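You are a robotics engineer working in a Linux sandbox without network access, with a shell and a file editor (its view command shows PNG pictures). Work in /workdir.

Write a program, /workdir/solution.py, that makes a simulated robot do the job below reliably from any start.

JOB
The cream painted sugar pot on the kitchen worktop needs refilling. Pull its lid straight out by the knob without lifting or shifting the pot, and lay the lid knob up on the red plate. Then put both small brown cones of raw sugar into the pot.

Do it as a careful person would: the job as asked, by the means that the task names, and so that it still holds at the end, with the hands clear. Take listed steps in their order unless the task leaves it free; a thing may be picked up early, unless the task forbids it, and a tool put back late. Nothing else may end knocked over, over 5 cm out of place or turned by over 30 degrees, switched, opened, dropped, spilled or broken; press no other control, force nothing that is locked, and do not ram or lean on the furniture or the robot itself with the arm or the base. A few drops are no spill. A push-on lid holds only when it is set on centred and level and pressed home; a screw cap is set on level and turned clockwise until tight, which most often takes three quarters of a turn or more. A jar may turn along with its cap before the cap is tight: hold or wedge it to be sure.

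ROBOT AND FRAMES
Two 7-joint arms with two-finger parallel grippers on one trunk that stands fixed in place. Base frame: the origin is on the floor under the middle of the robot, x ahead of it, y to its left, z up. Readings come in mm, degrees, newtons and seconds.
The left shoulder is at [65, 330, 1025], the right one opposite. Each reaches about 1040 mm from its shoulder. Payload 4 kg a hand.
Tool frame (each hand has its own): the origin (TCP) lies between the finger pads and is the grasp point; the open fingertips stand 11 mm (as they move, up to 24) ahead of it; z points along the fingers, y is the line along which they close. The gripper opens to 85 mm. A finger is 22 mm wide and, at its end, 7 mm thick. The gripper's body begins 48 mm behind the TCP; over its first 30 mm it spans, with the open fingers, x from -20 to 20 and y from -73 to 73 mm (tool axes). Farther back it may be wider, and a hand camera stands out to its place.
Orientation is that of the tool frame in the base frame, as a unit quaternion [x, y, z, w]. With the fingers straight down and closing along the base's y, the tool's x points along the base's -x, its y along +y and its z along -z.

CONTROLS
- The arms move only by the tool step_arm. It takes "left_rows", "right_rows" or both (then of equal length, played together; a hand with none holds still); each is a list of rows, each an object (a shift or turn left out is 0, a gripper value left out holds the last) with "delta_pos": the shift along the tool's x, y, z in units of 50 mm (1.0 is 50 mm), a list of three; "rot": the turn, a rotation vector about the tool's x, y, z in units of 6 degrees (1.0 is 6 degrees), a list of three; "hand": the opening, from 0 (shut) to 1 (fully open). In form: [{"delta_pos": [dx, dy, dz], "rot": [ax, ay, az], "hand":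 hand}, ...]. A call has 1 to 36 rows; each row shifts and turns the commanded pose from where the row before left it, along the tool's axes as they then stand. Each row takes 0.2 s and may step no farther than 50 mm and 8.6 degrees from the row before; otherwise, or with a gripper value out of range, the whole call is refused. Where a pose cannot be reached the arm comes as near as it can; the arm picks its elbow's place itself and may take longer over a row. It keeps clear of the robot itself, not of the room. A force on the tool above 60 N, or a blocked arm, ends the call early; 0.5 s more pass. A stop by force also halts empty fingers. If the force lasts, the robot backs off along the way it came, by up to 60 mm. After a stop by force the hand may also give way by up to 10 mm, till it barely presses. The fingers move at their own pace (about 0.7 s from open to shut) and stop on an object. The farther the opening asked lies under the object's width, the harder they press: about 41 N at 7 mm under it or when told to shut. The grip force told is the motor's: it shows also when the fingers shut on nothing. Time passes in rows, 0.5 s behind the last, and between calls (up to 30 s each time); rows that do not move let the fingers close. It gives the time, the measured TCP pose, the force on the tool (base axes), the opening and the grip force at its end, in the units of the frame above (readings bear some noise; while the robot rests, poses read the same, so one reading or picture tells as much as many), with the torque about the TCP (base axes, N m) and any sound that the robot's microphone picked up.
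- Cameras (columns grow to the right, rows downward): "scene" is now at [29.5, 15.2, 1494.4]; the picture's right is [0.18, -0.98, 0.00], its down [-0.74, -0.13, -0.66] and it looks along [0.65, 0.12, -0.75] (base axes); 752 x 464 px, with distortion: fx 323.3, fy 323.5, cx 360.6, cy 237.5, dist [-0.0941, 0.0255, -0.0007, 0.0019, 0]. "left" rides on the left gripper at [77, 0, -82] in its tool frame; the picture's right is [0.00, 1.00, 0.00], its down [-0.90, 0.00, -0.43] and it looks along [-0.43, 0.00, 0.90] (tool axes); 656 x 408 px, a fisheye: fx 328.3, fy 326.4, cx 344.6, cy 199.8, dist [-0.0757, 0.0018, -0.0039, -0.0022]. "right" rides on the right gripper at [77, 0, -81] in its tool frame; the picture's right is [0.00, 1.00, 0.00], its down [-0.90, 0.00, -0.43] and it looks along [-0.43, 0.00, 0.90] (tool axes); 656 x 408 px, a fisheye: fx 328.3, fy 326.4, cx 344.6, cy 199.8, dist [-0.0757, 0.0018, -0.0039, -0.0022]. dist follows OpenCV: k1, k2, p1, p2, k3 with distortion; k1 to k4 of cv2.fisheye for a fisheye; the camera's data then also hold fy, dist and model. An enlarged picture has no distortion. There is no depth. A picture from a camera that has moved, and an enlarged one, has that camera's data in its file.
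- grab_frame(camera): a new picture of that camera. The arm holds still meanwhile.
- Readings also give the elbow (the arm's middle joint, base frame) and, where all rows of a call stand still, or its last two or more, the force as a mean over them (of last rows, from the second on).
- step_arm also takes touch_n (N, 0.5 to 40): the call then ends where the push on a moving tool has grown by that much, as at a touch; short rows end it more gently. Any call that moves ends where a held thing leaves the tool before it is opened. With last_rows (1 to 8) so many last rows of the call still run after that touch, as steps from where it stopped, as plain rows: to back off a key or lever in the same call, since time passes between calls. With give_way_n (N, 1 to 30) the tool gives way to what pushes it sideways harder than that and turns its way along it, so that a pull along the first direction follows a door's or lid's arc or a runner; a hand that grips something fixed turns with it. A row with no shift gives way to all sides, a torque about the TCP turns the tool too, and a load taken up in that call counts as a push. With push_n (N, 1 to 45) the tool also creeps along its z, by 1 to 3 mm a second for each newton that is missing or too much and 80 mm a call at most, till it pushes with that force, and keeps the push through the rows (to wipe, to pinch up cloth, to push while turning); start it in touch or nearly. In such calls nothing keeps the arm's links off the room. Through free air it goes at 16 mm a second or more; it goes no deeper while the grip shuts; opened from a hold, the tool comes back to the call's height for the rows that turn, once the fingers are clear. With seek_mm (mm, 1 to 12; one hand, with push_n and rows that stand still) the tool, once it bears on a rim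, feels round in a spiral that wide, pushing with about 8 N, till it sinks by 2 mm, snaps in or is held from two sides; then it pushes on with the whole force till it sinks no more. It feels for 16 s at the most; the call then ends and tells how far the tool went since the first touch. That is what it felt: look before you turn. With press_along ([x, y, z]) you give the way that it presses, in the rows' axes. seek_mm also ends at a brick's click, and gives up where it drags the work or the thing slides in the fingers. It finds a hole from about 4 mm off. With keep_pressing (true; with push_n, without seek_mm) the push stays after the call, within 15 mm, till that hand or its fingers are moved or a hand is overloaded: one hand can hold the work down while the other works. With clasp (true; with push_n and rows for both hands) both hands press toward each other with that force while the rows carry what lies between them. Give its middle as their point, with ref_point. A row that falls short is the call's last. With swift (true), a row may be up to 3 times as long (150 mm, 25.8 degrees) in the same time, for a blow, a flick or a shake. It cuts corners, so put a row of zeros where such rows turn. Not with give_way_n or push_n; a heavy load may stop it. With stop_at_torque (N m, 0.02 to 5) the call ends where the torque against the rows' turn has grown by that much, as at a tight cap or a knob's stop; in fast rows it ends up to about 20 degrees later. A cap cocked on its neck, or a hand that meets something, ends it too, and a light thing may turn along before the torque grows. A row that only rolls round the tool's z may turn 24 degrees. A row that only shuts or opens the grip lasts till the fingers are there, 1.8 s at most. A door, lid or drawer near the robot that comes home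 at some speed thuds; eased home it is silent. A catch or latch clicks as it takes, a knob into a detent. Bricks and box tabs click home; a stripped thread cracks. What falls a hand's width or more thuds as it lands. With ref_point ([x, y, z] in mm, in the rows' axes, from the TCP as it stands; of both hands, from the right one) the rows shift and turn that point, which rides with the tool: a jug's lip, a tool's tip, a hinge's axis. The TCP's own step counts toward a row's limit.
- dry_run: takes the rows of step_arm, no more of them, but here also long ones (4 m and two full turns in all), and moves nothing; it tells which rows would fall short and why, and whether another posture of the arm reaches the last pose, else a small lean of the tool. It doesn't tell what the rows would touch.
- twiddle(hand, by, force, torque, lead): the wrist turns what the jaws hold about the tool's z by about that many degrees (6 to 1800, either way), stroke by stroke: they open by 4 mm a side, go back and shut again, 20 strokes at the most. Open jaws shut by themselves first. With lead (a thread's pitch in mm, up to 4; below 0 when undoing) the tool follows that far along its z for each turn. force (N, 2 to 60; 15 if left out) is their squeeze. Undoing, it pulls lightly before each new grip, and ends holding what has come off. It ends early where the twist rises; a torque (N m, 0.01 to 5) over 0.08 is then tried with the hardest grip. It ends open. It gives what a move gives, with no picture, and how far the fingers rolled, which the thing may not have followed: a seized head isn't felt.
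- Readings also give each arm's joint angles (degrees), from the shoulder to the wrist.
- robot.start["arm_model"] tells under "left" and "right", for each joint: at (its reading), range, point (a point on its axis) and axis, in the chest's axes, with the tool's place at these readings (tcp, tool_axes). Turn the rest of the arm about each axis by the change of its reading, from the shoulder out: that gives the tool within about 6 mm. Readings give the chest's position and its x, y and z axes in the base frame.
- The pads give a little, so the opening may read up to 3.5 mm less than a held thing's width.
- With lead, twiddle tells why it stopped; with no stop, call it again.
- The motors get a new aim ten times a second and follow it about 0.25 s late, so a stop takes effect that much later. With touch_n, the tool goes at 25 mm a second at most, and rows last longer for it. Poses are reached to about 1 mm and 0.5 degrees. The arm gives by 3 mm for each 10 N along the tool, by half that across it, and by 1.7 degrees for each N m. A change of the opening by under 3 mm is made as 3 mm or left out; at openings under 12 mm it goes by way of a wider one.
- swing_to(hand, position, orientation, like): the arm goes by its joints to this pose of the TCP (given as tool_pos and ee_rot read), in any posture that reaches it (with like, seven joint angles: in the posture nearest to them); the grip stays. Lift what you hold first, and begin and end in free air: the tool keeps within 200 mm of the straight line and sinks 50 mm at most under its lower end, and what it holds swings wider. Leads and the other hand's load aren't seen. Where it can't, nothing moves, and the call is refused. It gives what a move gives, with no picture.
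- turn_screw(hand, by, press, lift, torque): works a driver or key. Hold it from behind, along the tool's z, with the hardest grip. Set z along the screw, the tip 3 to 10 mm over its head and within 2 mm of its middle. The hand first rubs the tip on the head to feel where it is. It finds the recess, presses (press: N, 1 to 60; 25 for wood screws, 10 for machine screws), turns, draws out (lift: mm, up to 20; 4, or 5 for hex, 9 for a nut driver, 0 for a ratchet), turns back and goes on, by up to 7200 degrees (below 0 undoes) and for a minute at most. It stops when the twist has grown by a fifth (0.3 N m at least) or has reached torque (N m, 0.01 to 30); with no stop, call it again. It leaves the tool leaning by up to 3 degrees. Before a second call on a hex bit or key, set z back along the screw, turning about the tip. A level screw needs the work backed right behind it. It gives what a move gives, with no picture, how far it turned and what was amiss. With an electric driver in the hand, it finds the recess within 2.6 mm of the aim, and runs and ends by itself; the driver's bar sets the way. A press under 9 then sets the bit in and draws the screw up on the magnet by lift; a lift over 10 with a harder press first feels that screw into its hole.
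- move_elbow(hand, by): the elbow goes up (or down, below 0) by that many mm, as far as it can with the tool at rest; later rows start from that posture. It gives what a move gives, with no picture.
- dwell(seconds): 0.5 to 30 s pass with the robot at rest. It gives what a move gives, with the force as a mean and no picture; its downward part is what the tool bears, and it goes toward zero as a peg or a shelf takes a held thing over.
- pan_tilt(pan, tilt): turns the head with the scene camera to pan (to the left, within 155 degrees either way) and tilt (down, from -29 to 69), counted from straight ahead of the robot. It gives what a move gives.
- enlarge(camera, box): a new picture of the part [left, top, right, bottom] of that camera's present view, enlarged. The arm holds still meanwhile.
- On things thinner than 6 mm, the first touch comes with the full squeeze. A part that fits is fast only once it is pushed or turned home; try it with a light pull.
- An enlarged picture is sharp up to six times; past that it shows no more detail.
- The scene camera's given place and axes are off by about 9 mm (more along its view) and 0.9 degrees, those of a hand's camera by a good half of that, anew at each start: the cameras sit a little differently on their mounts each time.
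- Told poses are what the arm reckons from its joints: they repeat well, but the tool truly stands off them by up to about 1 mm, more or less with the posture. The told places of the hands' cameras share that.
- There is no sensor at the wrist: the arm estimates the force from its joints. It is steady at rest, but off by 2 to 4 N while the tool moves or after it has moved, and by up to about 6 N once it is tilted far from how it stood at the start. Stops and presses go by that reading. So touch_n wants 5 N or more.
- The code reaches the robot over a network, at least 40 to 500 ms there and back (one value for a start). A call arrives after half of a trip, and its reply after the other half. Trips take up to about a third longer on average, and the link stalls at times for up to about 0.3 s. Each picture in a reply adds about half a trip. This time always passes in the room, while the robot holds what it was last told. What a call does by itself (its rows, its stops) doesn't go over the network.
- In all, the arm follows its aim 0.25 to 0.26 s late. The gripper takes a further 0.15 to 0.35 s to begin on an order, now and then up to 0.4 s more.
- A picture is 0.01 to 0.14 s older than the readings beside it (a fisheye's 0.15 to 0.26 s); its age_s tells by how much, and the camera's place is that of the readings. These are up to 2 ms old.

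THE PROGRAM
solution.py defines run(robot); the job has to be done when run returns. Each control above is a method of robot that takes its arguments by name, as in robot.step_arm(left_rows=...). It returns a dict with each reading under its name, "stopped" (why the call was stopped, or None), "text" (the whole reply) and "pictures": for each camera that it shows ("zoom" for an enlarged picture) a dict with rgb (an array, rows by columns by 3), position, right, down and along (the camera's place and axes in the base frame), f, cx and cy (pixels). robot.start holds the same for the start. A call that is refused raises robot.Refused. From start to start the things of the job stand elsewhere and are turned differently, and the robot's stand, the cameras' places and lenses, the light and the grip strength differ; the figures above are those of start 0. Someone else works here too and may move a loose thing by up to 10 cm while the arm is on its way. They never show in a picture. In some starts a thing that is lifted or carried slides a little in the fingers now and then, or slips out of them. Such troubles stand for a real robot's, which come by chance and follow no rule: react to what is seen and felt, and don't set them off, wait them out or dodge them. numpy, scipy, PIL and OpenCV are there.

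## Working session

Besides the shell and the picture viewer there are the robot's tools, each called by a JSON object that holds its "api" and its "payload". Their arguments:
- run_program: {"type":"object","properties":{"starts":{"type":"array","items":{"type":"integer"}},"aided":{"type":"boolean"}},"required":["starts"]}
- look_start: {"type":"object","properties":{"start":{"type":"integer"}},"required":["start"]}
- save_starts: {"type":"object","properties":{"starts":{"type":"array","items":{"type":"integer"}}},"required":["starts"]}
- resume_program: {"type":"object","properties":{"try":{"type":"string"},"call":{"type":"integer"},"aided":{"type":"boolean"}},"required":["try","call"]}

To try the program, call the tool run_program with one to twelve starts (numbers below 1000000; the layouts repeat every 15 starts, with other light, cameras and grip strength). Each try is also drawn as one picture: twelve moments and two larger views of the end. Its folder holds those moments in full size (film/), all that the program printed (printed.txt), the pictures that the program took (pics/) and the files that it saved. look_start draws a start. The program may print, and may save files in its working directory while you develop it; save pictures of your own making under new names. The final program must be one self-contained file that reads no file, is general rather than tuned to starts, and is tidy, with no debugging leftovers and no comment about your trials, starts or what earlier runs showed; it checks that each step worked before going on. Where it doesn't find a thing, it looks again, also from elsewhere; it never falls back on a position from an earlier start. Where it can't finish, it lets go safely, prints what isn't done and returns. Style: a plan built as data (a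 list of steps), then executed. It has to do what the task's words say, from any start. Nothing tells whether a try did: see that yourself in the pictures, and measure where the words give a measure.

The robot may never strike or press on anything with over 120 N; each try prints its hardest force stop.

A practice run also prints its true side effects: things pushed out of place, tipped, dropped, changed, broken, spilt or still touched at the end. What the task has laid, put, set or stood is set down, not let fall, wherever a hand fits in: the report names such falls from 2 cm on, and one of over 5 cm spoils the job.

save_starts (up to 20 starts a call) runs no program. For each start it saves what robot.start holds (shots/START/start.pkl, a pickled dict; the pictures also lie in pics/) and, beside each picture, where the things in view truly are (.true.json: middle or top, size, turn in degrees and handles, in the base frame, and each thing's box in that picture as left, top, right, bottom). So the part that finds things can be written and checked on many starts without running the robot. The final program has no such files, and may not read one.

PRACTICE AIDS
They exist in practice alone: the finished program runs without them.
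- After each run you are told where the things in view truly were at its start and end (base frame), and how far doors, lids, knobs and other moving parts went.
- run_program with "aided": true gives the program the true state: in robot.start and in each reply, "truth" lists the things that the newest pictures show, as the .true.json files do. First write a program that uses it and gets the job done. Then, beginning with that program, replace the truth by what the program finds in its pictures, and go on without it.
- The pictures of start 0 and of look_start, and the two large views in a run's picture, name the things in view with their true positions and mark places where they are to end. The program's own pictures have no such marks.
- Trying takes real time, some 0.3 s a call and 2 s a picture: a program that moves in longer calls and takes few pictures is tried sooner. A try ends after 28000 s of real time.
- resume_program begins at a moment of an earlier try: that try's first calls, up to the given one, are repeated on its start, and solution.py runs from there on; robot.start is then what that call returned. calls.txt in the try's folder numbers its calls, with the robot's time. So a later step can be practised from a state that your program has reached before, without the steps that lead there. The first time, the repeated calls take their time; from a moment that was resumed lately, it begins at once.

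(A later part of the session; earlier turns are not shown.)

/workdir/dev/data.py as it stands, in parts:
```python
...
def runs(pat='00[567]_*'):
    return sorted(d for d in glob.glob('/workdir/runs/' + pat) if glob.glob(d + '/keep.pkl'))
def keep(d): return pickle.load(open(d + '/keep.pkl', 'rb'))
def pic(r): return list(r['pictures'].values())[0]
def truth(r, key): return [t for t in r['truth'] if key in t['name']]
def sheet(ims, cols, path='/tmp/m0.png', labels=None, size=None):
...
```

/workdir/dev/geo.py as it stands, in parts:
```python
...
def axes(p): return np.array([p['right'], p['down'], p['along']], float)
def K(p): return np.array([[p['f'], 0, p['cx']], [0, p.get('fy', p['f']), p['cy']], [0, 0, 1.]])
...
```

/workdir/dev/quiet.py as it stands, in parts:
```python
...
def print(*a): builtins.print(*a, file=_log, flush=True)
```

```bash
cd /workdir; cat dev/e4.py; cat dev/data.py; cat dev/mont.py; cat dev/events.py; cat dev/quiet.py; nproc; free -g; python3 -c "import cv2,scipy,numpy;print(cv2.__version__,scipy.__version__,numpy.__version__)"
```

```text
SH = np.array([65., 330, 1025])
def up(az, lean):
    return down(az, lean) * Rot.from_euler('z', 180, degrees=True)
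def unit(az): return np.array([math.cos(math.radians(az)), math.sin(math.radians(az)), 0])
def azim(X): return math.degrees(math.atan2(X[1] - SH[1], X[0] - SH[0]))
def tip(w): return math.sqrt(57.5**2 - (w / 2 - 5.7)**2) - 33
def hand_points(w):
    t = tip(w); P = []
    for x, y, z in [(11, w/2+7, t), (11, w/2+14, t-22), (14, w/2+31, t-48), (14, 68, -65), (14, 68, -85), (30, 30, -90), (40, 15, -110), (33, 33, -200), (33, 33, -300)]:
        P += [(a*x, b*y, z) for a in (-1, 1) for b in (-1, 1)]
    for x, y, z in [(62, 17, -84), (95, 17, -72), (105, 17, -105), (88, 47, -150), (-60, 17, -115)]:
        P += [(x, b*y, z) for b in (-1, 1)]
    return np.array(P, float)
def clearance(p, R, w, obs):
    P = p + R.apply(hand_points(w))
    return min(np.maximum(np.hypot(*(P[:, :2] - o[:2]).T) - o[2], P[:, 2] - o[3]).min() for o in obs)
def choose(X, obs, leans, pref):
    best = None
    for lean in leans:
        for da in range(-60, 61, 10):
            az = azim(X) + da; R = up(az, lean); p = X - R.apply([0, 0, 24])
            c = min(clearance(p + [0, 0, dz], R, 48, obs) for dz in (0, 40, 80))
            d = [np.linalg.norm(p + [0, 0, dz] - R.apply([0, 0, 310]) - SH) for dz in (0, 100 if X[2] < 1000 else 30)]
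            cost = 3 * max(0, 25 - c) + abs(da) * 0.3 + abs(lean - pref) + 5 * max(0, max(d) - 710) + 2 * max(0, 300 - min(d))
            if best is None or cost < best[0]: best = (cost, az, lean, c, d)
    print('choose', best)
    return best[1], best[2]
def run(robot):
    a = Arm(robot, 'left'); b = Arm(robot, 'right')
    T = {}; keep = []; cones = []
    def learn(r):
        cs = []
        for t in r['truth']:
            if 'cone' in t['name']: cs.append(t); continue
            T[t['name']] = np.array(t['centre']) ; T[t['name'] + '_tilt'] = t.get('tilt')
        if cs: cones[:] = cs
    learn(robot.start)
    def snap(tag, X=None, h=70):
        r = robot.grab_frame(camera='left'); learn(r); r['tag'] = tag; keep.append(r)
        print('  @', tag, [(t['name'].split()[-1], [int(v) for v in t['centre']], t.get('tilt')) for t in r['truth'] if 'sugar' in t['name'] or 'plate' in t['name']])
        if X is not None:
            u, v = project(r['pictures']['left'], X)
            r = robot.enlarge(camera='left', box=[int(max(0, u - h)), int(max(0, v - h)), int(min(656, u + h)), int(min(408, v + h))])
            r['tag'] = tag + '_zoom'; keep.append(r)
    pot = lambda: T['painted sugar pot']; plate = lambda: T['stall plate']; lid = lambda: T['sugar pot lid']
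    def at(X, z): return np.r_[X[:2], z]
    def obs(*more):
        o = [np.r_[T[n][:2], r, z] for n, r, z in [('storage tub', 76, 1072), ('hand gel bottle', 48, 1185)] if n in T]
        return o + list(more) + [np.array([0, 0, 1, 0.])]
    try:
        b.go([400, -200, 1200])
        W = (pot() + plate()) / 2; az0 = azim(W); u = unit(az0); v = unit(az0 + 90); D = np.hypot(*(W - SH)[:2])
        rho = max(D - 290, 290); lean0 = float(np.clip(25.5 + math.degrees(math.atan2(D - 150 - rho, 390)), 22, 45))
        def view(s):
            R = up(az0, lean0); return at(SH + rho * u + s * v, 1300) - R.apply([77, 0, -82]), R
        p, R = view(70)
        a.last = robot.swing_to(hand='left', position=p.tolist(), orientation=R.as_quat().tolist(), like=[-az0, 10, 0, 100, 0, 50, 0]); a.tell('swing')
        snap('survey'); a.go(*view(-70)); snap('survey')
        for attempt in range(3):
            az, L = choose(at(lid(), lid()[2] + 12), obs(), (30, 35, 40), 32); R = up(az, L)
            for k in range(3):
                X = lid().copy()
                a.go(at(X - 65 * unit(az), 1080), R); snap('lid', X)
                if np.linalg.norm(X - lid()) < 3: break
            g = at(X + 5.5 * unit(az), X[2] + 12) - R.apply([0, 0, 24])
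            a.go(g + [0, 0, 22], hand=48 / 85); snap('lid_near')
            if np.linalg.norm(X - lid()) > 3: continue
            a.go(g, step=8); a.grip(0)
            a.go(at(g, 1078), step=6); snap('lid_held')
            if a.last['left_width'] < 10: continue
            off = g - X
            az2, L2 = choose(at(plate(), 1040), obs(), (L,), L); R2 = up(az2, L)
            off = Rot.from_euler('z', az2 - az, degrees=True).apply(off)
            P = plate().copy()
            a.go(at(P + off - 60 * unit(az2), 1078), R2, step=20); snap('plate')
            if a.last['left_width'] < 10: continue
            a.go(at(plate() + off, 985), step=15); snap('plate_near')
            if a.last['left_width'] < 10: continue
            a.go(at(plate() + off, 955), step=3, touch_n=5); a.grip(48); a.go(a.pos() + [0, 0, 30], step=10)
            a.go(at(plate() - 65 * unit(az2), 1070), hand=1); snap('lid_down', at(plate(), 930), 110)
            break
        for attempt in range(5):
            if attempt != 1:
                a.go(*view(70)); snap('cones'); a.go(*view(-70)); snap('cones')
            todo = [c for c in cones if np.hypot(*(np.array(c['centre']) - pot())[:2]) > 45]
            if not todo and attempt == 1:
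                a.go(*view(70)); snap('cones')
                todo = [c for c in cones if np.hypot(*(np.array(c['centre']) - pot())[:2]) > 45]
            if not todo: break
            c = np.array(todo[0]['centre'])
            def again(c): return min((np.array(t['centre']) for t in cones), key=lambda q: np.linalg.norm(q - c))
            for k in range(3):
                O = obs(np.r_[pot()[:2], 52, 1002], np.r_[plate()[:2], 100, 927], *[np.r_[t['centre'][:2], 15, 946] for t in todo[1:]])
                az, L = choose(at(c, 932), O, (12, 18, 25, 32, 38), 25); R = up(az, L)
                a.go(at(c - 65 * unit(az), 1060), up(az, max(L, 25))); snap('cone', c, 50)
                if np.linalg.norm(c - again(c)) < 3: break
                c = again(c)
            g = at(c, c[2] + 6) - R.apply([0, 0, 24])
            a.go(g + [0, 0, 60], R, hand=48 / 85); a.go(g + [0, 0, 30]); snap('cone_near', c, 70)
            if np.linalg.norm(c - again(c)) > 3: a.go(at(g, 1058), hand=1); continue
            a.go(g, step=8); a.grip(0)
            a.go(at(g, 1058), up(az, max(L, 25)), step=15)
            if a.last['left_width'] < 10: snap('lost'); a.go(at(g, 1058), hand=1); continue
            az, L = choose(at(pot(), 1030), obs(), (25, 30, 35), 25); R = up(az, L)
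            a.go(at(pot() - 80 * unit(az), 1058), R, step=20); snap('pot')
            if a.last['left_width'] < 10: a.go(at(a.pos(), 1058), hand=1); continue
            neck = at(pot(), 997); z = R.apply([0, 0, 1])
            a.go(at(pot() - 20 * unit(az), 1058)); snap('pot_near')
            if a.last['left_width'] < 10: a.go(at(a.pos(), 1058), hand=1); continue
            neck = at(pot(), 997)
            a.go(neck - 30 * z, step=10)
            a.go(neck + 7 * z, step=3, touch_n=5); snap('in')
            a.grip(a.last['left_width'] + 4.5)
            a.go(neck - 35 * z, step=10)
            a.go(at(pot() - 50 * unit(az), 1062), hand=1); snap('inside', at(pot(), 970), 90)
    finally:
        print('TRUTH', {k: v.tolist() for k, v in T.items() if 'tilt' not in k})
        pickle.dump([robot.start] + keep, open('keep.pkl', 'wb'))
import pickle, glob, numpy as np, cv2
def runs(pat='00[567]_*'):
    return sorted(d for d in glob.glob('/workdir/runs/' + pat) if glob.glob(d + '/keep.pkl'))
def keep(d): return pickle.load(open(d + '/keep.pkl', 'rb'))
def pic(r): return list(r['pictures'].values())[0]
def truth(r, key): return [t for t in r['truth'] if key in t['name']]
def sheet(ims, cols, path='/tmp/m0.png', labels=None, size=None):
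    out = []
    for k, i in enumerate(ims):
        i = np.ascontiguousarray(np.clip(i, 0, 255).astype(np.uint8))
        if i.ndim == 2: i = cv2.cvtColor(i, cv2.COLOR_GRAY2RGB)
        if size: i = cv2.resize(i, size, interpolation=cv2.INTER_AREA)
        i = i[:, :, ::-1].copy()
        if labels: cv2.putText(i, str(labels[k]), (2, 12), 0, 0.42, (0, 255, 255), 1)
        out.append(i)
    H = max(i.shape[0] for i in out); W = max(i.shape[1] for i in out)
    S = np.zeros((H * -(-len(out) // cols), W * cols, 3), np.uint8)
    for k, i in enumerate(out): S[k // cols * H:k // cols * H + i.shape[0], k % cols * W:k % cols * W + i.shape[1]] = i
    cv2.imwrite(path, S)
import sys, cv2, numpy as np
cols=int(sys.argv[1]); sc=float(sys.argv[2]); ims=[cv2.imread(n) for n in sys.argv[3:]]
for i,n in zip(ims,sys.argv[3:]): cv2.putText(i,'/'.join(n.split('/')[-3:]).replace('pics/','')[:-4],(3,14),0,0.5,(0,255,255),1)
ims=[cv2.resize(i,None,fx=sc,fy=sc,interpolation=cv2.INTER_AREA) for i in ims]
W=max(i.shape[1] for i in ims); rows=[]
for k in range(0,len(ims),cols):
    H=max(i.shape[0] for i in ims[k:k+cols]); r=np.zeros((H,W*cols,3),np.uint8)
    for j,i in enumerate(ims[k:k+cols]): r[:i.shape[0],j*W:j*W+i.shape[1]]=i
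    rows.append(r)
cv2.imwrite('/tmp/m0.png',np.vstack(rows))
import sys,re,ast,os
for d in sys.argv[1:]:
    f=d+'/log.txt' if os.path.exists(d+'/log.txt') else d+'/printed.txt'
    print('==',d); prev={}; lastgo=''
    for l in open(f):
        if l.startswith('go') or l.startswith('grip'):
            m=re.search(r'\| t (\S+) pos (\[.*?\]).* w (\S+) g (\S+).* stop (.*) \[\]',l)
            if m and m[5]!='None' and 'changed by as much' not in m[5]: print('   STOP',m[1],m[2],m[3],m[5][:130])
            if m:
                w=float(m[3]); g=float(m[4])
                if g>10 and 'w' in prev and abs(w-prev['w'])>0.25: print('   width',m[1],m[2],prev['w'],'->',w)
                if g>10: prev['w']=w
                else: prev.pop('w',None)
                lastgo=m[1]+' '+m[2]
        if l.startswith('  @'):
            tag=l.split()[1]; T=ast.literal_eval(l[l.index('['):])
            for n,c,t in T:
                if n in('pot','plate'):
                    if n in prev and max(abs(a-b) for a,b in zip(c,prev[n]))>1: print('   MOVED',n,prev[n],c,tag,lastgo)
                    prev[n]=c
                if t and tag not in('inside','cones','in') and not (n=='sugar' and 'pot' in prev and abs(c[0]-prev['pot'][0])<40 and abs(c[1]-prev['pot'][1])<40 and c[2]<990): print('   tilt',n,c,t,tag)
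            cs=[c for n,c,t in T if n=='sugar' and c[2]<931]
            prev.setdefault('cones',[])
            for c in cs:
                if all(max(abs(a-b) for a,b in zip(c,o))>3 for o in prev['cones']):
                    if len(prev['cones'])>=2: print('   MOVED cone',prev['cones'],c,tag,lastgo)
                    prev['cones'].append(c)
import builtins
_log = open('log.txt', 'w')
def print(*a): builtins.print(*a, file=_log, flush=True)
2
               total        used        free      shared  buff/cache   available
Mem:               3           0           3           0           0           3
Swap:              0           0           0
4.12.0 1.16.1 2.3.5
```

```bash
cd /workdir/dev; cat > v1.py <<'E'
from data import *
import sys
d=sys.argv[1]; K=keep('/workdir/runs/'+d)
print([(i,r.get('tag')) for i,r in enumerate(K)])
idx=[int(a) for a in sys.argv[2:]]
ims=[];lab=[]
for i in idx:
    p=K[i]['pictures']; p=p['scene'] if 'scene' in p else list(p.values())[0]
    ims.append(p['rgb']); lab.append('%d %s'%(i,K[i].get('tag')))
sheet(ims,3,labels=lab)
E
python3 v1.py 007_start6 0 1 2 3 5 6 7 8 9
```

```text
[(0, None), (1, 'survey'), (2, 'survey'), (3, 'lid'), (4, 'lid_zoom'), (5, 'lid_near'), (6, 'lid_held'), (7, 'lid'), (8, 'lid_zoom'), (9, 'lid_near'), (10, 'lid_held'), (11, 'lid'), (12, 'lid_zoom'), (13, 'lid_near'), (14, 'lid_held'), (15, 'plate'), (16, 'plate_near'), (17, 'lid_down'), (18, 'lid_down_zoom'), (19, 'cones'), (20, 'cones'), (21, 'cone'), (22, 'cone_zoom'), (23, 'cone_near'), (24, 'cone_near_zoom'), (25, 'pot'), (26, 'pot_near'), (27, 'in'), (28, 'inside'), (29, 'inside_zoom'), (30, 'cone'), (31, 'cone_zoom'), (32, 'cone_near'), (33, 'cone_near_zoom'), (34, 'cones'), (35, 'cones'), (36, 'cone'), (37, 'cone_zoom'), (38, 'cone_near'), (39, 'cone_near_zoom'),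 (40, 'pot'), (41, 'pot_near'), (42, 'in'), (43, 'inside'), (44, 'inside_zoom'), (45, 'cones'), (46, 'cones')]
```

View /tmp/m0.png

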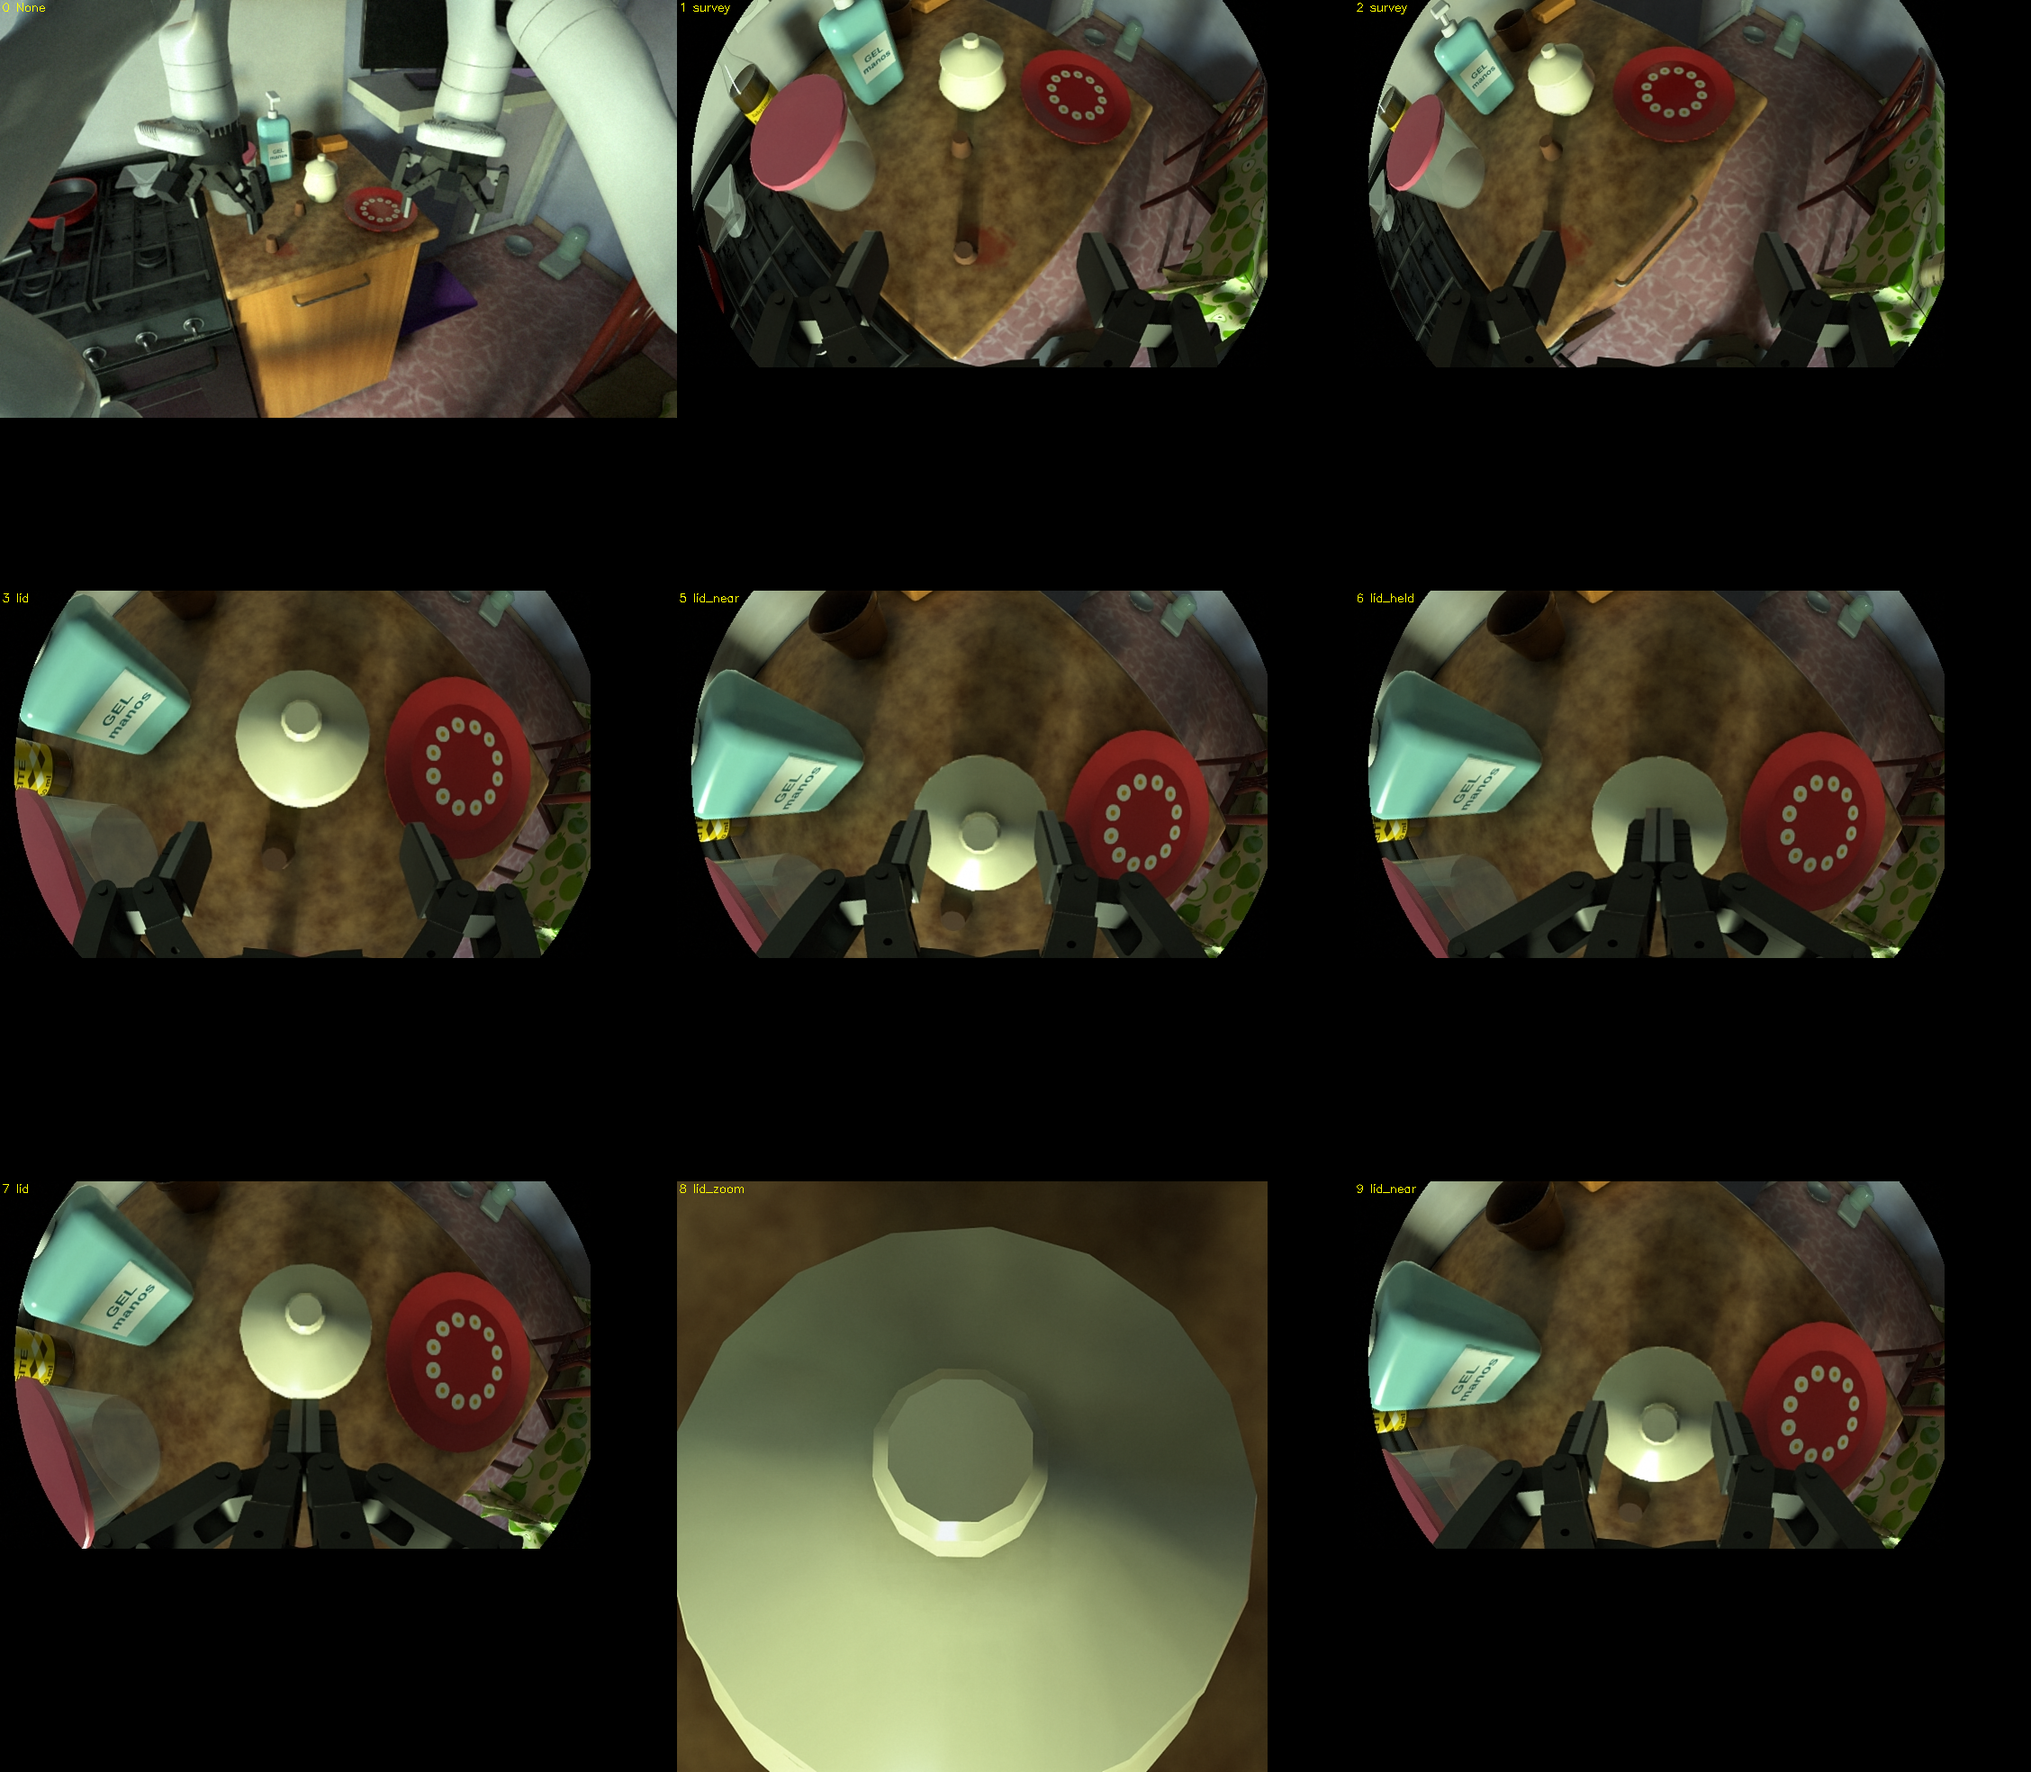

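```bash
cd /workdir/dev; cat > v1.py <<'E'
from data import *
import sys
d=sys.argv[1]; K=keep('/workdir/runs/'+d)
idx=[int(a) for a in sys.argv[2:]]
ims=[];lab=[]
for i in idx:
    p=K[i]['pictures']; p=p['scene'] if 'scene' in p else list(p.values())[0]
    im=p['rgb']
    if im.shape[0]>500: im=cv2.resize(im,(408,408),interpolation=cv2.INTER_AREA)
    ims.append(im); lab.append('%d %s'%(i,K[i].get('tag')))
sheet(ims,3,labels=lab)
E
python3 v1.py 007_start6 15 17 19 21 22 23 25 26 27 28 43 44
```

```text
(no output)
```

View /tmp/m0.png

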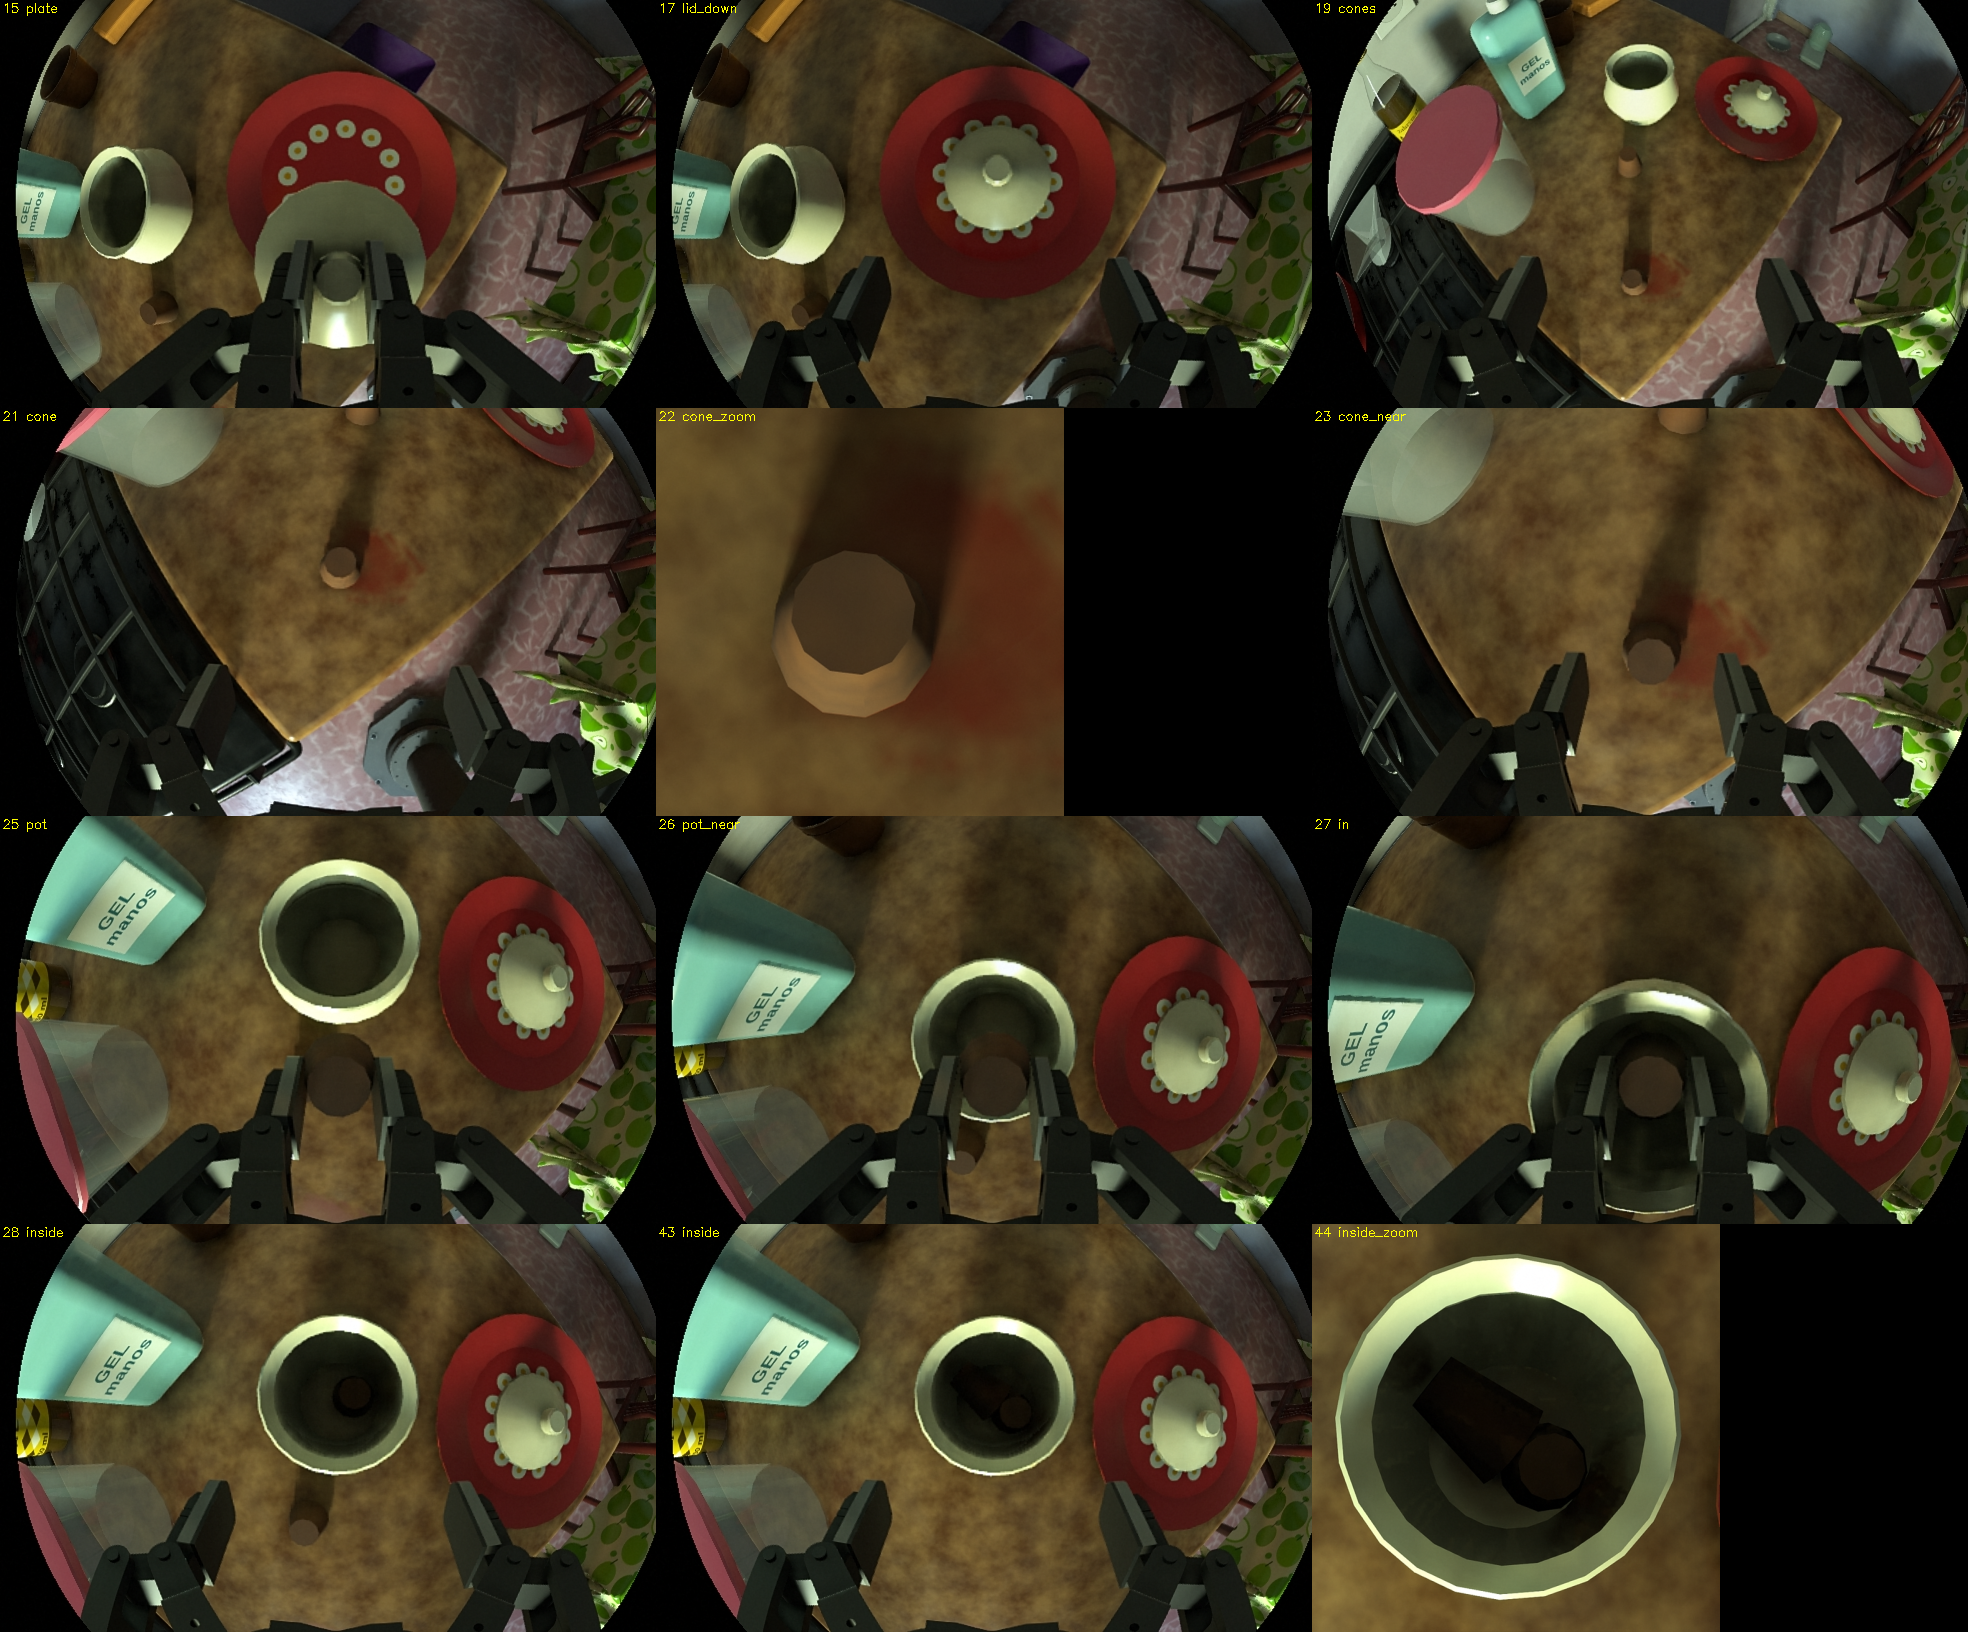

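```bash
cd /workdir/dev; cat > c2.py <<'E'
from data import *
import collections
seen=set()
for d in runs():
    s=int(d.split('start')[1])%15
    if s in seen: continue
    seen.add(s); K=keep(d); T={}
    for r in K[:4]:
        for t in r['truth']:
            if 'cone' not in t['name']: T[t['name']]=t
    cones=[np.array(t['centre']) for t in truth(K[1],'cone')]
    pot=np.array(T['painted sugar pot']['centre']); pl=np.array(T['stall plate']['centre'])
    out=[]
    for n,t in T.items():
        if 'sugar' in n or 'plate' in n or 'centre' not in t: continue
        c=np.array(t['centre'])
        dd=[np.hypot(*(c-x)[:2]) for x in [pot,pl]+cones]
        if min(dd)<230: out.append('%s %s d%s'%(n.split()[-2][:4]+n.split()[-1][:3] if ' ' in n else n,[int(v) for v in c[:2]],[int(v) for v in dd]))
    print(s,'|'.join(out))
print({n:(t.get('size'),t.get('centre',[0,0,0])[2]) for n,t in T.items()})
E
python3 c2.py
```

```text
1 gelpum [130, 903] d[153, 380, 266, 328]|gelbot [130, 919] d[166, 394, 282, 343]
10 burnkno [336, 463] d[542, 519, 184, 347]|gelpum [838, 554] d[158, 351, 347, 263]|gelbot [849, 565] d[167, 364, 361, 279]|groucof [1005, 551] d[199, 407, 505, 392]
2 tublid [605, 563] d[247, 407, 272, 194]|stortub [605, 563] d[247, 407, 272, 194]|gelpum [757, 502] d[152, 329, 370, 213]|gelbot [768, 513] d[165, 341, 384, 228]|burnkno [265, 463] d[481, 543, 169, 338]
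11 tublid [666, 635] d[208, 407, 228, 120]|stortub [666, 635] d[208, 407, 228, 120]|gelpum [817, 574] d[144, 329, 236, 211]|gelbot [829, 586] d[160, 342, 253, 225]
12 tublid [648, 605] d[247, 417, 169, 307]|stortub [648, 605] d[247, 417, 169, 307]|gelpum [799, 544] d[152, 352, 235, 338]|gelbot [810, 556] d[166, 366, 250, 355]
13 burnkno [300, 498] d[501, 559, 186, 271]|tublid [683, 641] d[199, 407, 286, 252]|stortub [683, 641] d[199, 407, 286, 252]|gelpum [834, 580] d[105, 329, 382, 317]|gelbot [846, 591] d[119, 341, 397, 333]|groucof [1001, 577] d[222, 380, 540, 468]
14 tublid [605, 563] d[247, 407, 292, 181]|stortub [605, 563] d[247, 407, 292, 181]|gelpum [756, 502] d[152, 329, 282, 185]|gelbot [768, 514] d[166, 342, 299, 202]
0 tublid [653, 610] d[199, 407, 274, 353]|stortub [653, 610] d[199, 407, 274, 353]|gelpum [804, 549] d[130, 329, 246, 391]|gelbot [815, 561] d[146, 342, 262, 407]
3 tublid [622, 580] d[197, 439, 295, 211]|burnkno [265, 463] d[474, 589, 352, 217]|stortub [622, 580] d[197, 439, 295, 211]|gelpum [773, 519] d[105, 351, 305, 308]|gelbot [785, 530] d[119, 362, 321, 323]|groucof [940, 516] d[223, 385, 432, 470]
4 tublid [641, 598] d[247, 407, 293, 219]|stortub [641, 598] d[247, 407, 293, 219]|gelpum [792, 538] d[153, 330, 292, 275]|gelbot [803, 549] d[166, 342, 307, 290]
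5 burnkno [265, 463] d[449, 583, 327, 127]|burnkno [194, 534] d[532, 680, 426, 221]|tublid [653, 611] d[214, 442, 360, 322]|stortub [653, 611] d[214, 442, 360, 322]|gelpum [805, 550] d[172, 363, 390, 434]|gelbot [816, 561] d[188, 375, 405, 448]
6 tublid [689, 576] d[247, 407, 226, 193]|stortub [689, 576] d[247, 407, 226, 193]|gelpum [840, 515] d[153, 329, 304, 178]|gelbot [851, 526] d[166, 341, 318, 194]
7 tublid [648, 605] d[191, 406, 171, 223]|stortub [648, 605] d[191, 406, 171, 223]|gelpum [799, 545] d[111, 329, 227, 277]|gelbot [810, 556] d[126, 341, 242, 292]
8 tublid [621, 579] d[247, 407, 330, 128]|stortub [621, 579] d[247, 407, 330, 128]|gelpum [773, 518] d[152, 329, 351, 231]|gelbot [784, 530] d[166, 342, 367, 244]
9 tublid [657, 615] d[204, 441, 261, 148]|stortub [657, 615] d[204, 441, 261, 148]|gelpum [808, 554] d[105, 377, 229, 219]|gelbot [819, 565] d[119, 390, 244, 234]|groucof [975, 551] d[217, 434, 343, 380]
{'sugar pot lid': ([90.0, 90.0, 40.0], 1022.0), 'stall plate': ([200.0, 173.0, 17.0], 918.0), 'painted sugar pot': ([104.0, 99.0, 92.0], 956.0), 'back right burner knob': (None, 845.0), 'front right burner knob': (None, 845.0), 'tub lid': ([152.0, 152.0, 12.0], 1066.0), 'storage tub': ([144.0, 137.0, 150.0], 985.0), 'back middle burner knob': (None, 845.0), 'hand gel pump': (None, 1172.0), 'hand gel bottle': ([90.0, 60.0, 220.0], 1020.0), 'cup of ground coffee': ([76.0, 76.0, 80.0], 950.0), 'bottle of cooking oil': ([68.0, 68.0, 290.0], 1055.0), 'sponge': (None, 926.0), 'clear punnet': ([130.0, 120.0, 50.0], 963.0)}
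```

```bash
cd /workdir/dev; cat > vis.py <<'E'
import math
import cv2
import numpy as np
from scipy.spatial.transform import Rotation as Rot

UP = np.array([0., 0., 1.])

def unit(v):
    return v / (np.linalg.norm(v, axis=-1, keepdims=True) + 1e-9)

class Picture:
    def __init__(self, data, shift=np.zeros(3)):
        self.data = data
        self.eye = np.array(data['position'], float) + shift
        self.axes = np.array([data['right'], data['down'], data['along']], float)
        self.focal = np.array([data['f'], data.get('fy', data['f'])], float)
        self.middle = np.array([data['cx'], data['cy']], float)
        self.rgb = np.asarray(data['rgb'], np.float32)
        self.fields = {}

    def project(self, points):
        c = (np.asarray(points) - self.eye) @ self.axes.T
        xy, z = c[..., :2], c[..., 2:]
        model, k = self.data.get('model'), self.data.get('dist')
        if model == 'fisheye':
            r = np.linalg.norm(xy, axis=-1, keepdims=True) + 1e-9
            t = np.minimum(np.arctan2(r, z), 1.4)
            t2 = t * t
            xy = xy / r * t * (1 + t2 * (k[0] + t2 * (k[1] + t2 * (k[2] + t2 * k[3]))))
        else:
            xy = np.clip(xy / np.maximum(z, 1e-3), -2, 2)
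            if k is not None and model:
                a, b = xy[..., :1], xy[..., 1:]
                r2 = a * a + b * b
                xy = xy * (1 + r2 * (k[0] + r2 * (k[1] + r2 * k[4]))) + np.concatenate(
                    [2 * k[2] * a * b + k[3] * (r2 + 2 * a * a), k[2] * (r2 + 2 * b * b) + 2 * k[3] * a * b], -1)
        return xy * self.focal + self.middle

    def sample(self, field, pixels):
        flat = pixels.reshape(-1, 2).astype(np.float32)
        n = len(flat)
        flat = np.pad(flat, ((0, -n % 256), (0, 0))).reshape(-1, 256, 2)
        out = cv2.remap(field, flat, None, cv2.INTER_LINEAR)
        return out.reshape((-1,) + field.shape[2:])[:n].reshape(pixels.shape[:-1] + field.shape[2:])

    def tints(self, blur=1.0):
        log = np.log(cv2.GaussianBlur(self.rgb, (0, 0), blur) + 4)
        return log[..., 0] - log[..., 1], log[..., 2] - log[..., 1], log[..., 1]

    def edges(self, spread, s0=0.8, wide=4., tau=0.01, wc=2.5, off=12):
        key = (spread, s0, wide, tau, wc, off)
        if key not in self.fields:
            log = np.log(cv2.GaussianBlur(self.rgb, (0, 0), s0) + off)
            r, g, b = cv2.split(log)
            m = cv2.merge([(r + g + b) / 3, wc * (r - g), wc * 0.7 * (b - g)])
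            gx, gy = cv2.Scharr(m, -1, 1, 0) / 32, cv2.Scharr(m, -1, 0, 1) / 32
            e = (gx * gx + gy * gy).sum(-1)
            t = np.dstack([(gx * gx - gy * gy).sum(-1), (2 * gx * gy).sum(-1)])
            mag = np.sqrt(e) + 1e-9
            around = cv2.GaussianBlur(mag, (0, 0), wide)
            t = t / (e + 1e-12)[..., None] * np.tanh(mag / (around + tau) / 1.5)[..., None]
            self.fields[key] = cv2.GaussianBlur(t, (0, 0), spread) if spread else t
        return self.fields[key]

def outline(profile, origin, axis, eye, count=24):
    """points, tangents, weights of the visible edges of a turned solid, for many poses"""
    profile = np.asarray(profile, float)
    e = eye - origin
    eh = (e * axis).sum(-1, keepdims=True)
    u = e - eh * axis
    rho = np.linalg.norm(u, axis=-1, keepdims=True) + 1e-6
    u = u / rho
    v = np.cross(axis, u)
    r, h = profile[:, 0], profile[:, 1]
    nr, nh = np.diff(h), -np.diff(r)
    th = (np.arange(count) + 0.5) * 2 * np.pi / count
    cos, sin = np.cos(th), np.sin(th)
    front = [nr[i] * (rho * cos - r[i]) + nh[i] * (eh - h[i]) > 0 for i in range(len(nr))]
    out = cos[:, None] * u[:, None] + sin[:, None] * v[:, None]
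    along = -sin[:, None] * u[:, None] + cos[:, None] * v[:, None]
    P, T, W = [], [], []
    for j in range(1, len(r) - 1):
        if not profile[j, 2]: continue
        convex = nr[j - 1] * nh[j] - nh[j - 1] * nr[j] > 0
        seen = front[j - 1] | front[j] if convex else front[j - 1] & front[j]
        P.append((origin + h[j] * axis)[:, None] + r[j] * out); T.append(along)
        W.append(seen * (profile[j, 2] * 2 * np.pi * r[j] / count))
    for i in range(len(nr)):
        if nr[i] < 8: continue
        c = (r[i] - nh[i] * (eh - h[i]) / nr[i]) / rho
        ok = np.abs(c) < 1
        c = np.clip(c, -1, 1)
        s = (np.arange(4) + 0.5)[:, None] / 4
        for sign in (-1, 1):
            d = c * u + sign * np.sqrt(1 - c * c) * v
            a = origin + h[i] * axis + r[i] * d
            step = nr[i] * axis - nh[i] * d
            sight = unit(a - eye)
            P.append(a[:, None] + s * step[:, None]); T.append(np.repeat(unit(step)[:, None], 4, 1))
            W.append(np.repeat(ok * np.linalg.norm(np.cross(step, sight), axis=-1, keepdims=True) / 4, 4, 1))
    return np.concatenate(P, 1), np.concatenate(T, 1), np.concatenate(W, 1)

def edge_score(pic, P, T, W, field):
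    uv = pic.project(P)
    d = unit(pic.project(P + T) - uv)
    f = pic.sample(field, uv)
    s = -(f[..., 0] * (d[..., 0] ** 2 - d[..., 1] ** 2) + f[..., 1] * 2 * d[..., 0] * d[..., 1])
    return (s * W).sum(-1) / (W.sum(-1) + 1e-9)

CONE = [(0, 0, 0), (16.8, 0, 1), (12.3, 36, 1), (0, 36, 0)]
E
cat > t1.py <<'E'
from data import *; from vis import *
import sys,time
def cone_map(pic,centre,rad,step,spread,**kw):
    g=np.arange(-rad,rad+.1,step); X,Y=np.meshgrid(g+centre[0],g+centre[1],indexing='ij')
    O=np.stack([X.ravel(),Y.ravel(),np.full(X.size,910.)],-1); A=np.tile(UP,(len(O),1))
    F=pic.edges(spread,**kw)
    S=np.concatenate([edge_score(pic,*outline(CONE,O[i:i+8000],A[i:i+8000],pic.eye,16),F) for i in range(0,len(O),8000)])
    return O,S.reshape(X.shape)
def peaks(O,S,n,k=5):
    m=(S>=cv2.dilate(S,np.ones((k,k)))).ravel(); i=np.flatnonzero(m); i=i[np.argsort(-S.ravel()[i])][:n]
    return O[i],S.ravel()[i]
if __name__=='__main__':
  for d in runs():
    K=keep(d); out=[]
    for r in K[1:3]:
        pic_=Picture(pic(r)); cones=np.array([t['centre'] for t in truth(r,'cone')])
        t0=time.time(); O,S=cone_map(pic_,pic_.eye[:2]+120*unit(pic_.axes[2][:2]),330,3,0.8)
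        X,s=peaks(O,S,6,7)
        out.append(' '.join(('*%.2f' if np.hypot(*(cones[:,:2]-x[:2]).T).min()<15 else ' %.2f')%v for x,v in zip(X,s)))
    print(d[-11:],' | '.join(out),'%.1f'%(time.time()-t0))
E
python3 t1.py
```

```text
/005_start1 *0.47 *0.38  0.33  0.30  0.30  0.30 |  0.45 *0.39 *0.36  0.32  0.28  0.28 0.5
005_start10 *0.38  0.32  0.29 *0.29  0.29  0.27 | *0.39  0.31  0.30  0.30  0.29  0.27 0.6
/005_start2 *0.40 *0.34  0.30  0.29  0.29  0.29 | *0.37  0.33  0.32  0.32  0.30  0.29 0.5
006_start11 *0.38  0.31 *0.30  0.29  0.29  0.29 | *0.36 *0.33  0.32  0.31  0.29  0.28 0.5
006_start12 *0.41 *0.37  0.33  0.29  0.29  0.29 | *0.35  0.31  0.31 *0.30  0.30  0.30 0.5
006_start13 *0.41 *0.36  0.32  0.30  0.28  0.28 | *0.36  0.32  0.32  0.28  0.26  0.26 0.6
006_start14 *0.34  0.30  0.30 *0.29  0.28  0.28 | *0.40  0.31  0.30 *0.29  0.28  0.28 0.5
006_start15 *0.37  0.32  0.30 *0.30  0.29  0.27 | *0.34  0.31  0.31 *0.29  0.29  0.29 0.5
/006_start3 *0.31  0.30 *0.30  0.29  0.28  0.28 |  0.30 *0.29  0.27  0.27  0.27  0.27 0.5
/006_start4 *0.38 *0.38  0.31  0.29  0.28  0.28 | *0.38 *0.32  0.32  0.31  0.30  0.30 0.8
/006_start5 *0.40 *0.34  0.32  0.31  0.31  0.28 | *0.35  0.30  0.29  0.29  0.28  0.27 0.5
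/006_start6 *0.40 *0.37  0.32  0.30  0.28  0.27 | *0.42  0.31  0.31  0.30  0.30  0.29 0.6
/006_start7 *0.43 *0.40  0.33  0.30  0.29  0.28 | *0.33 *0.30  0.30  0.28  0.28  0.27 0.6
/006_start8  0.37 *0.36 *0.35  0.30  0.30  0.29 | *0.38  0.32  0.32  0.30  0.30 *0.29 0.5
/006_start9 *0.40 *0.38  0.37  0.33  0.32  0.31 | *0.40 *0.38  0.32  0.30  0.29  0.29 0.6
007_start10 *0.38 *0.32  0.31  0.29  0.29  0.29 | *0.34  0.31  0.30  0.29  0.29  0.29 0.5
007_start12 *0.42 *0.36  0.33  0.30  0.29  0.29 | *0.35  0.31  0.31 *0.31  0.30  0.29 0.5
007_start14 *0.33  0.31  0.28  0.28  0.28  0.28 | *0.40  0.31  0.30 *0.30  0.28  0.28 0.5
007_start15 *0.37 *0.36  0.33  0.30  0.29  0.28 | *0.36  0.31  0.30  0.30  0.30  0.29 0.5
/007_start6 *0.41 *0.40  0.31  0.31  0.28  0.28 | *0.40  0.32  0.31  0.30  0.30  0.29 0.5
```

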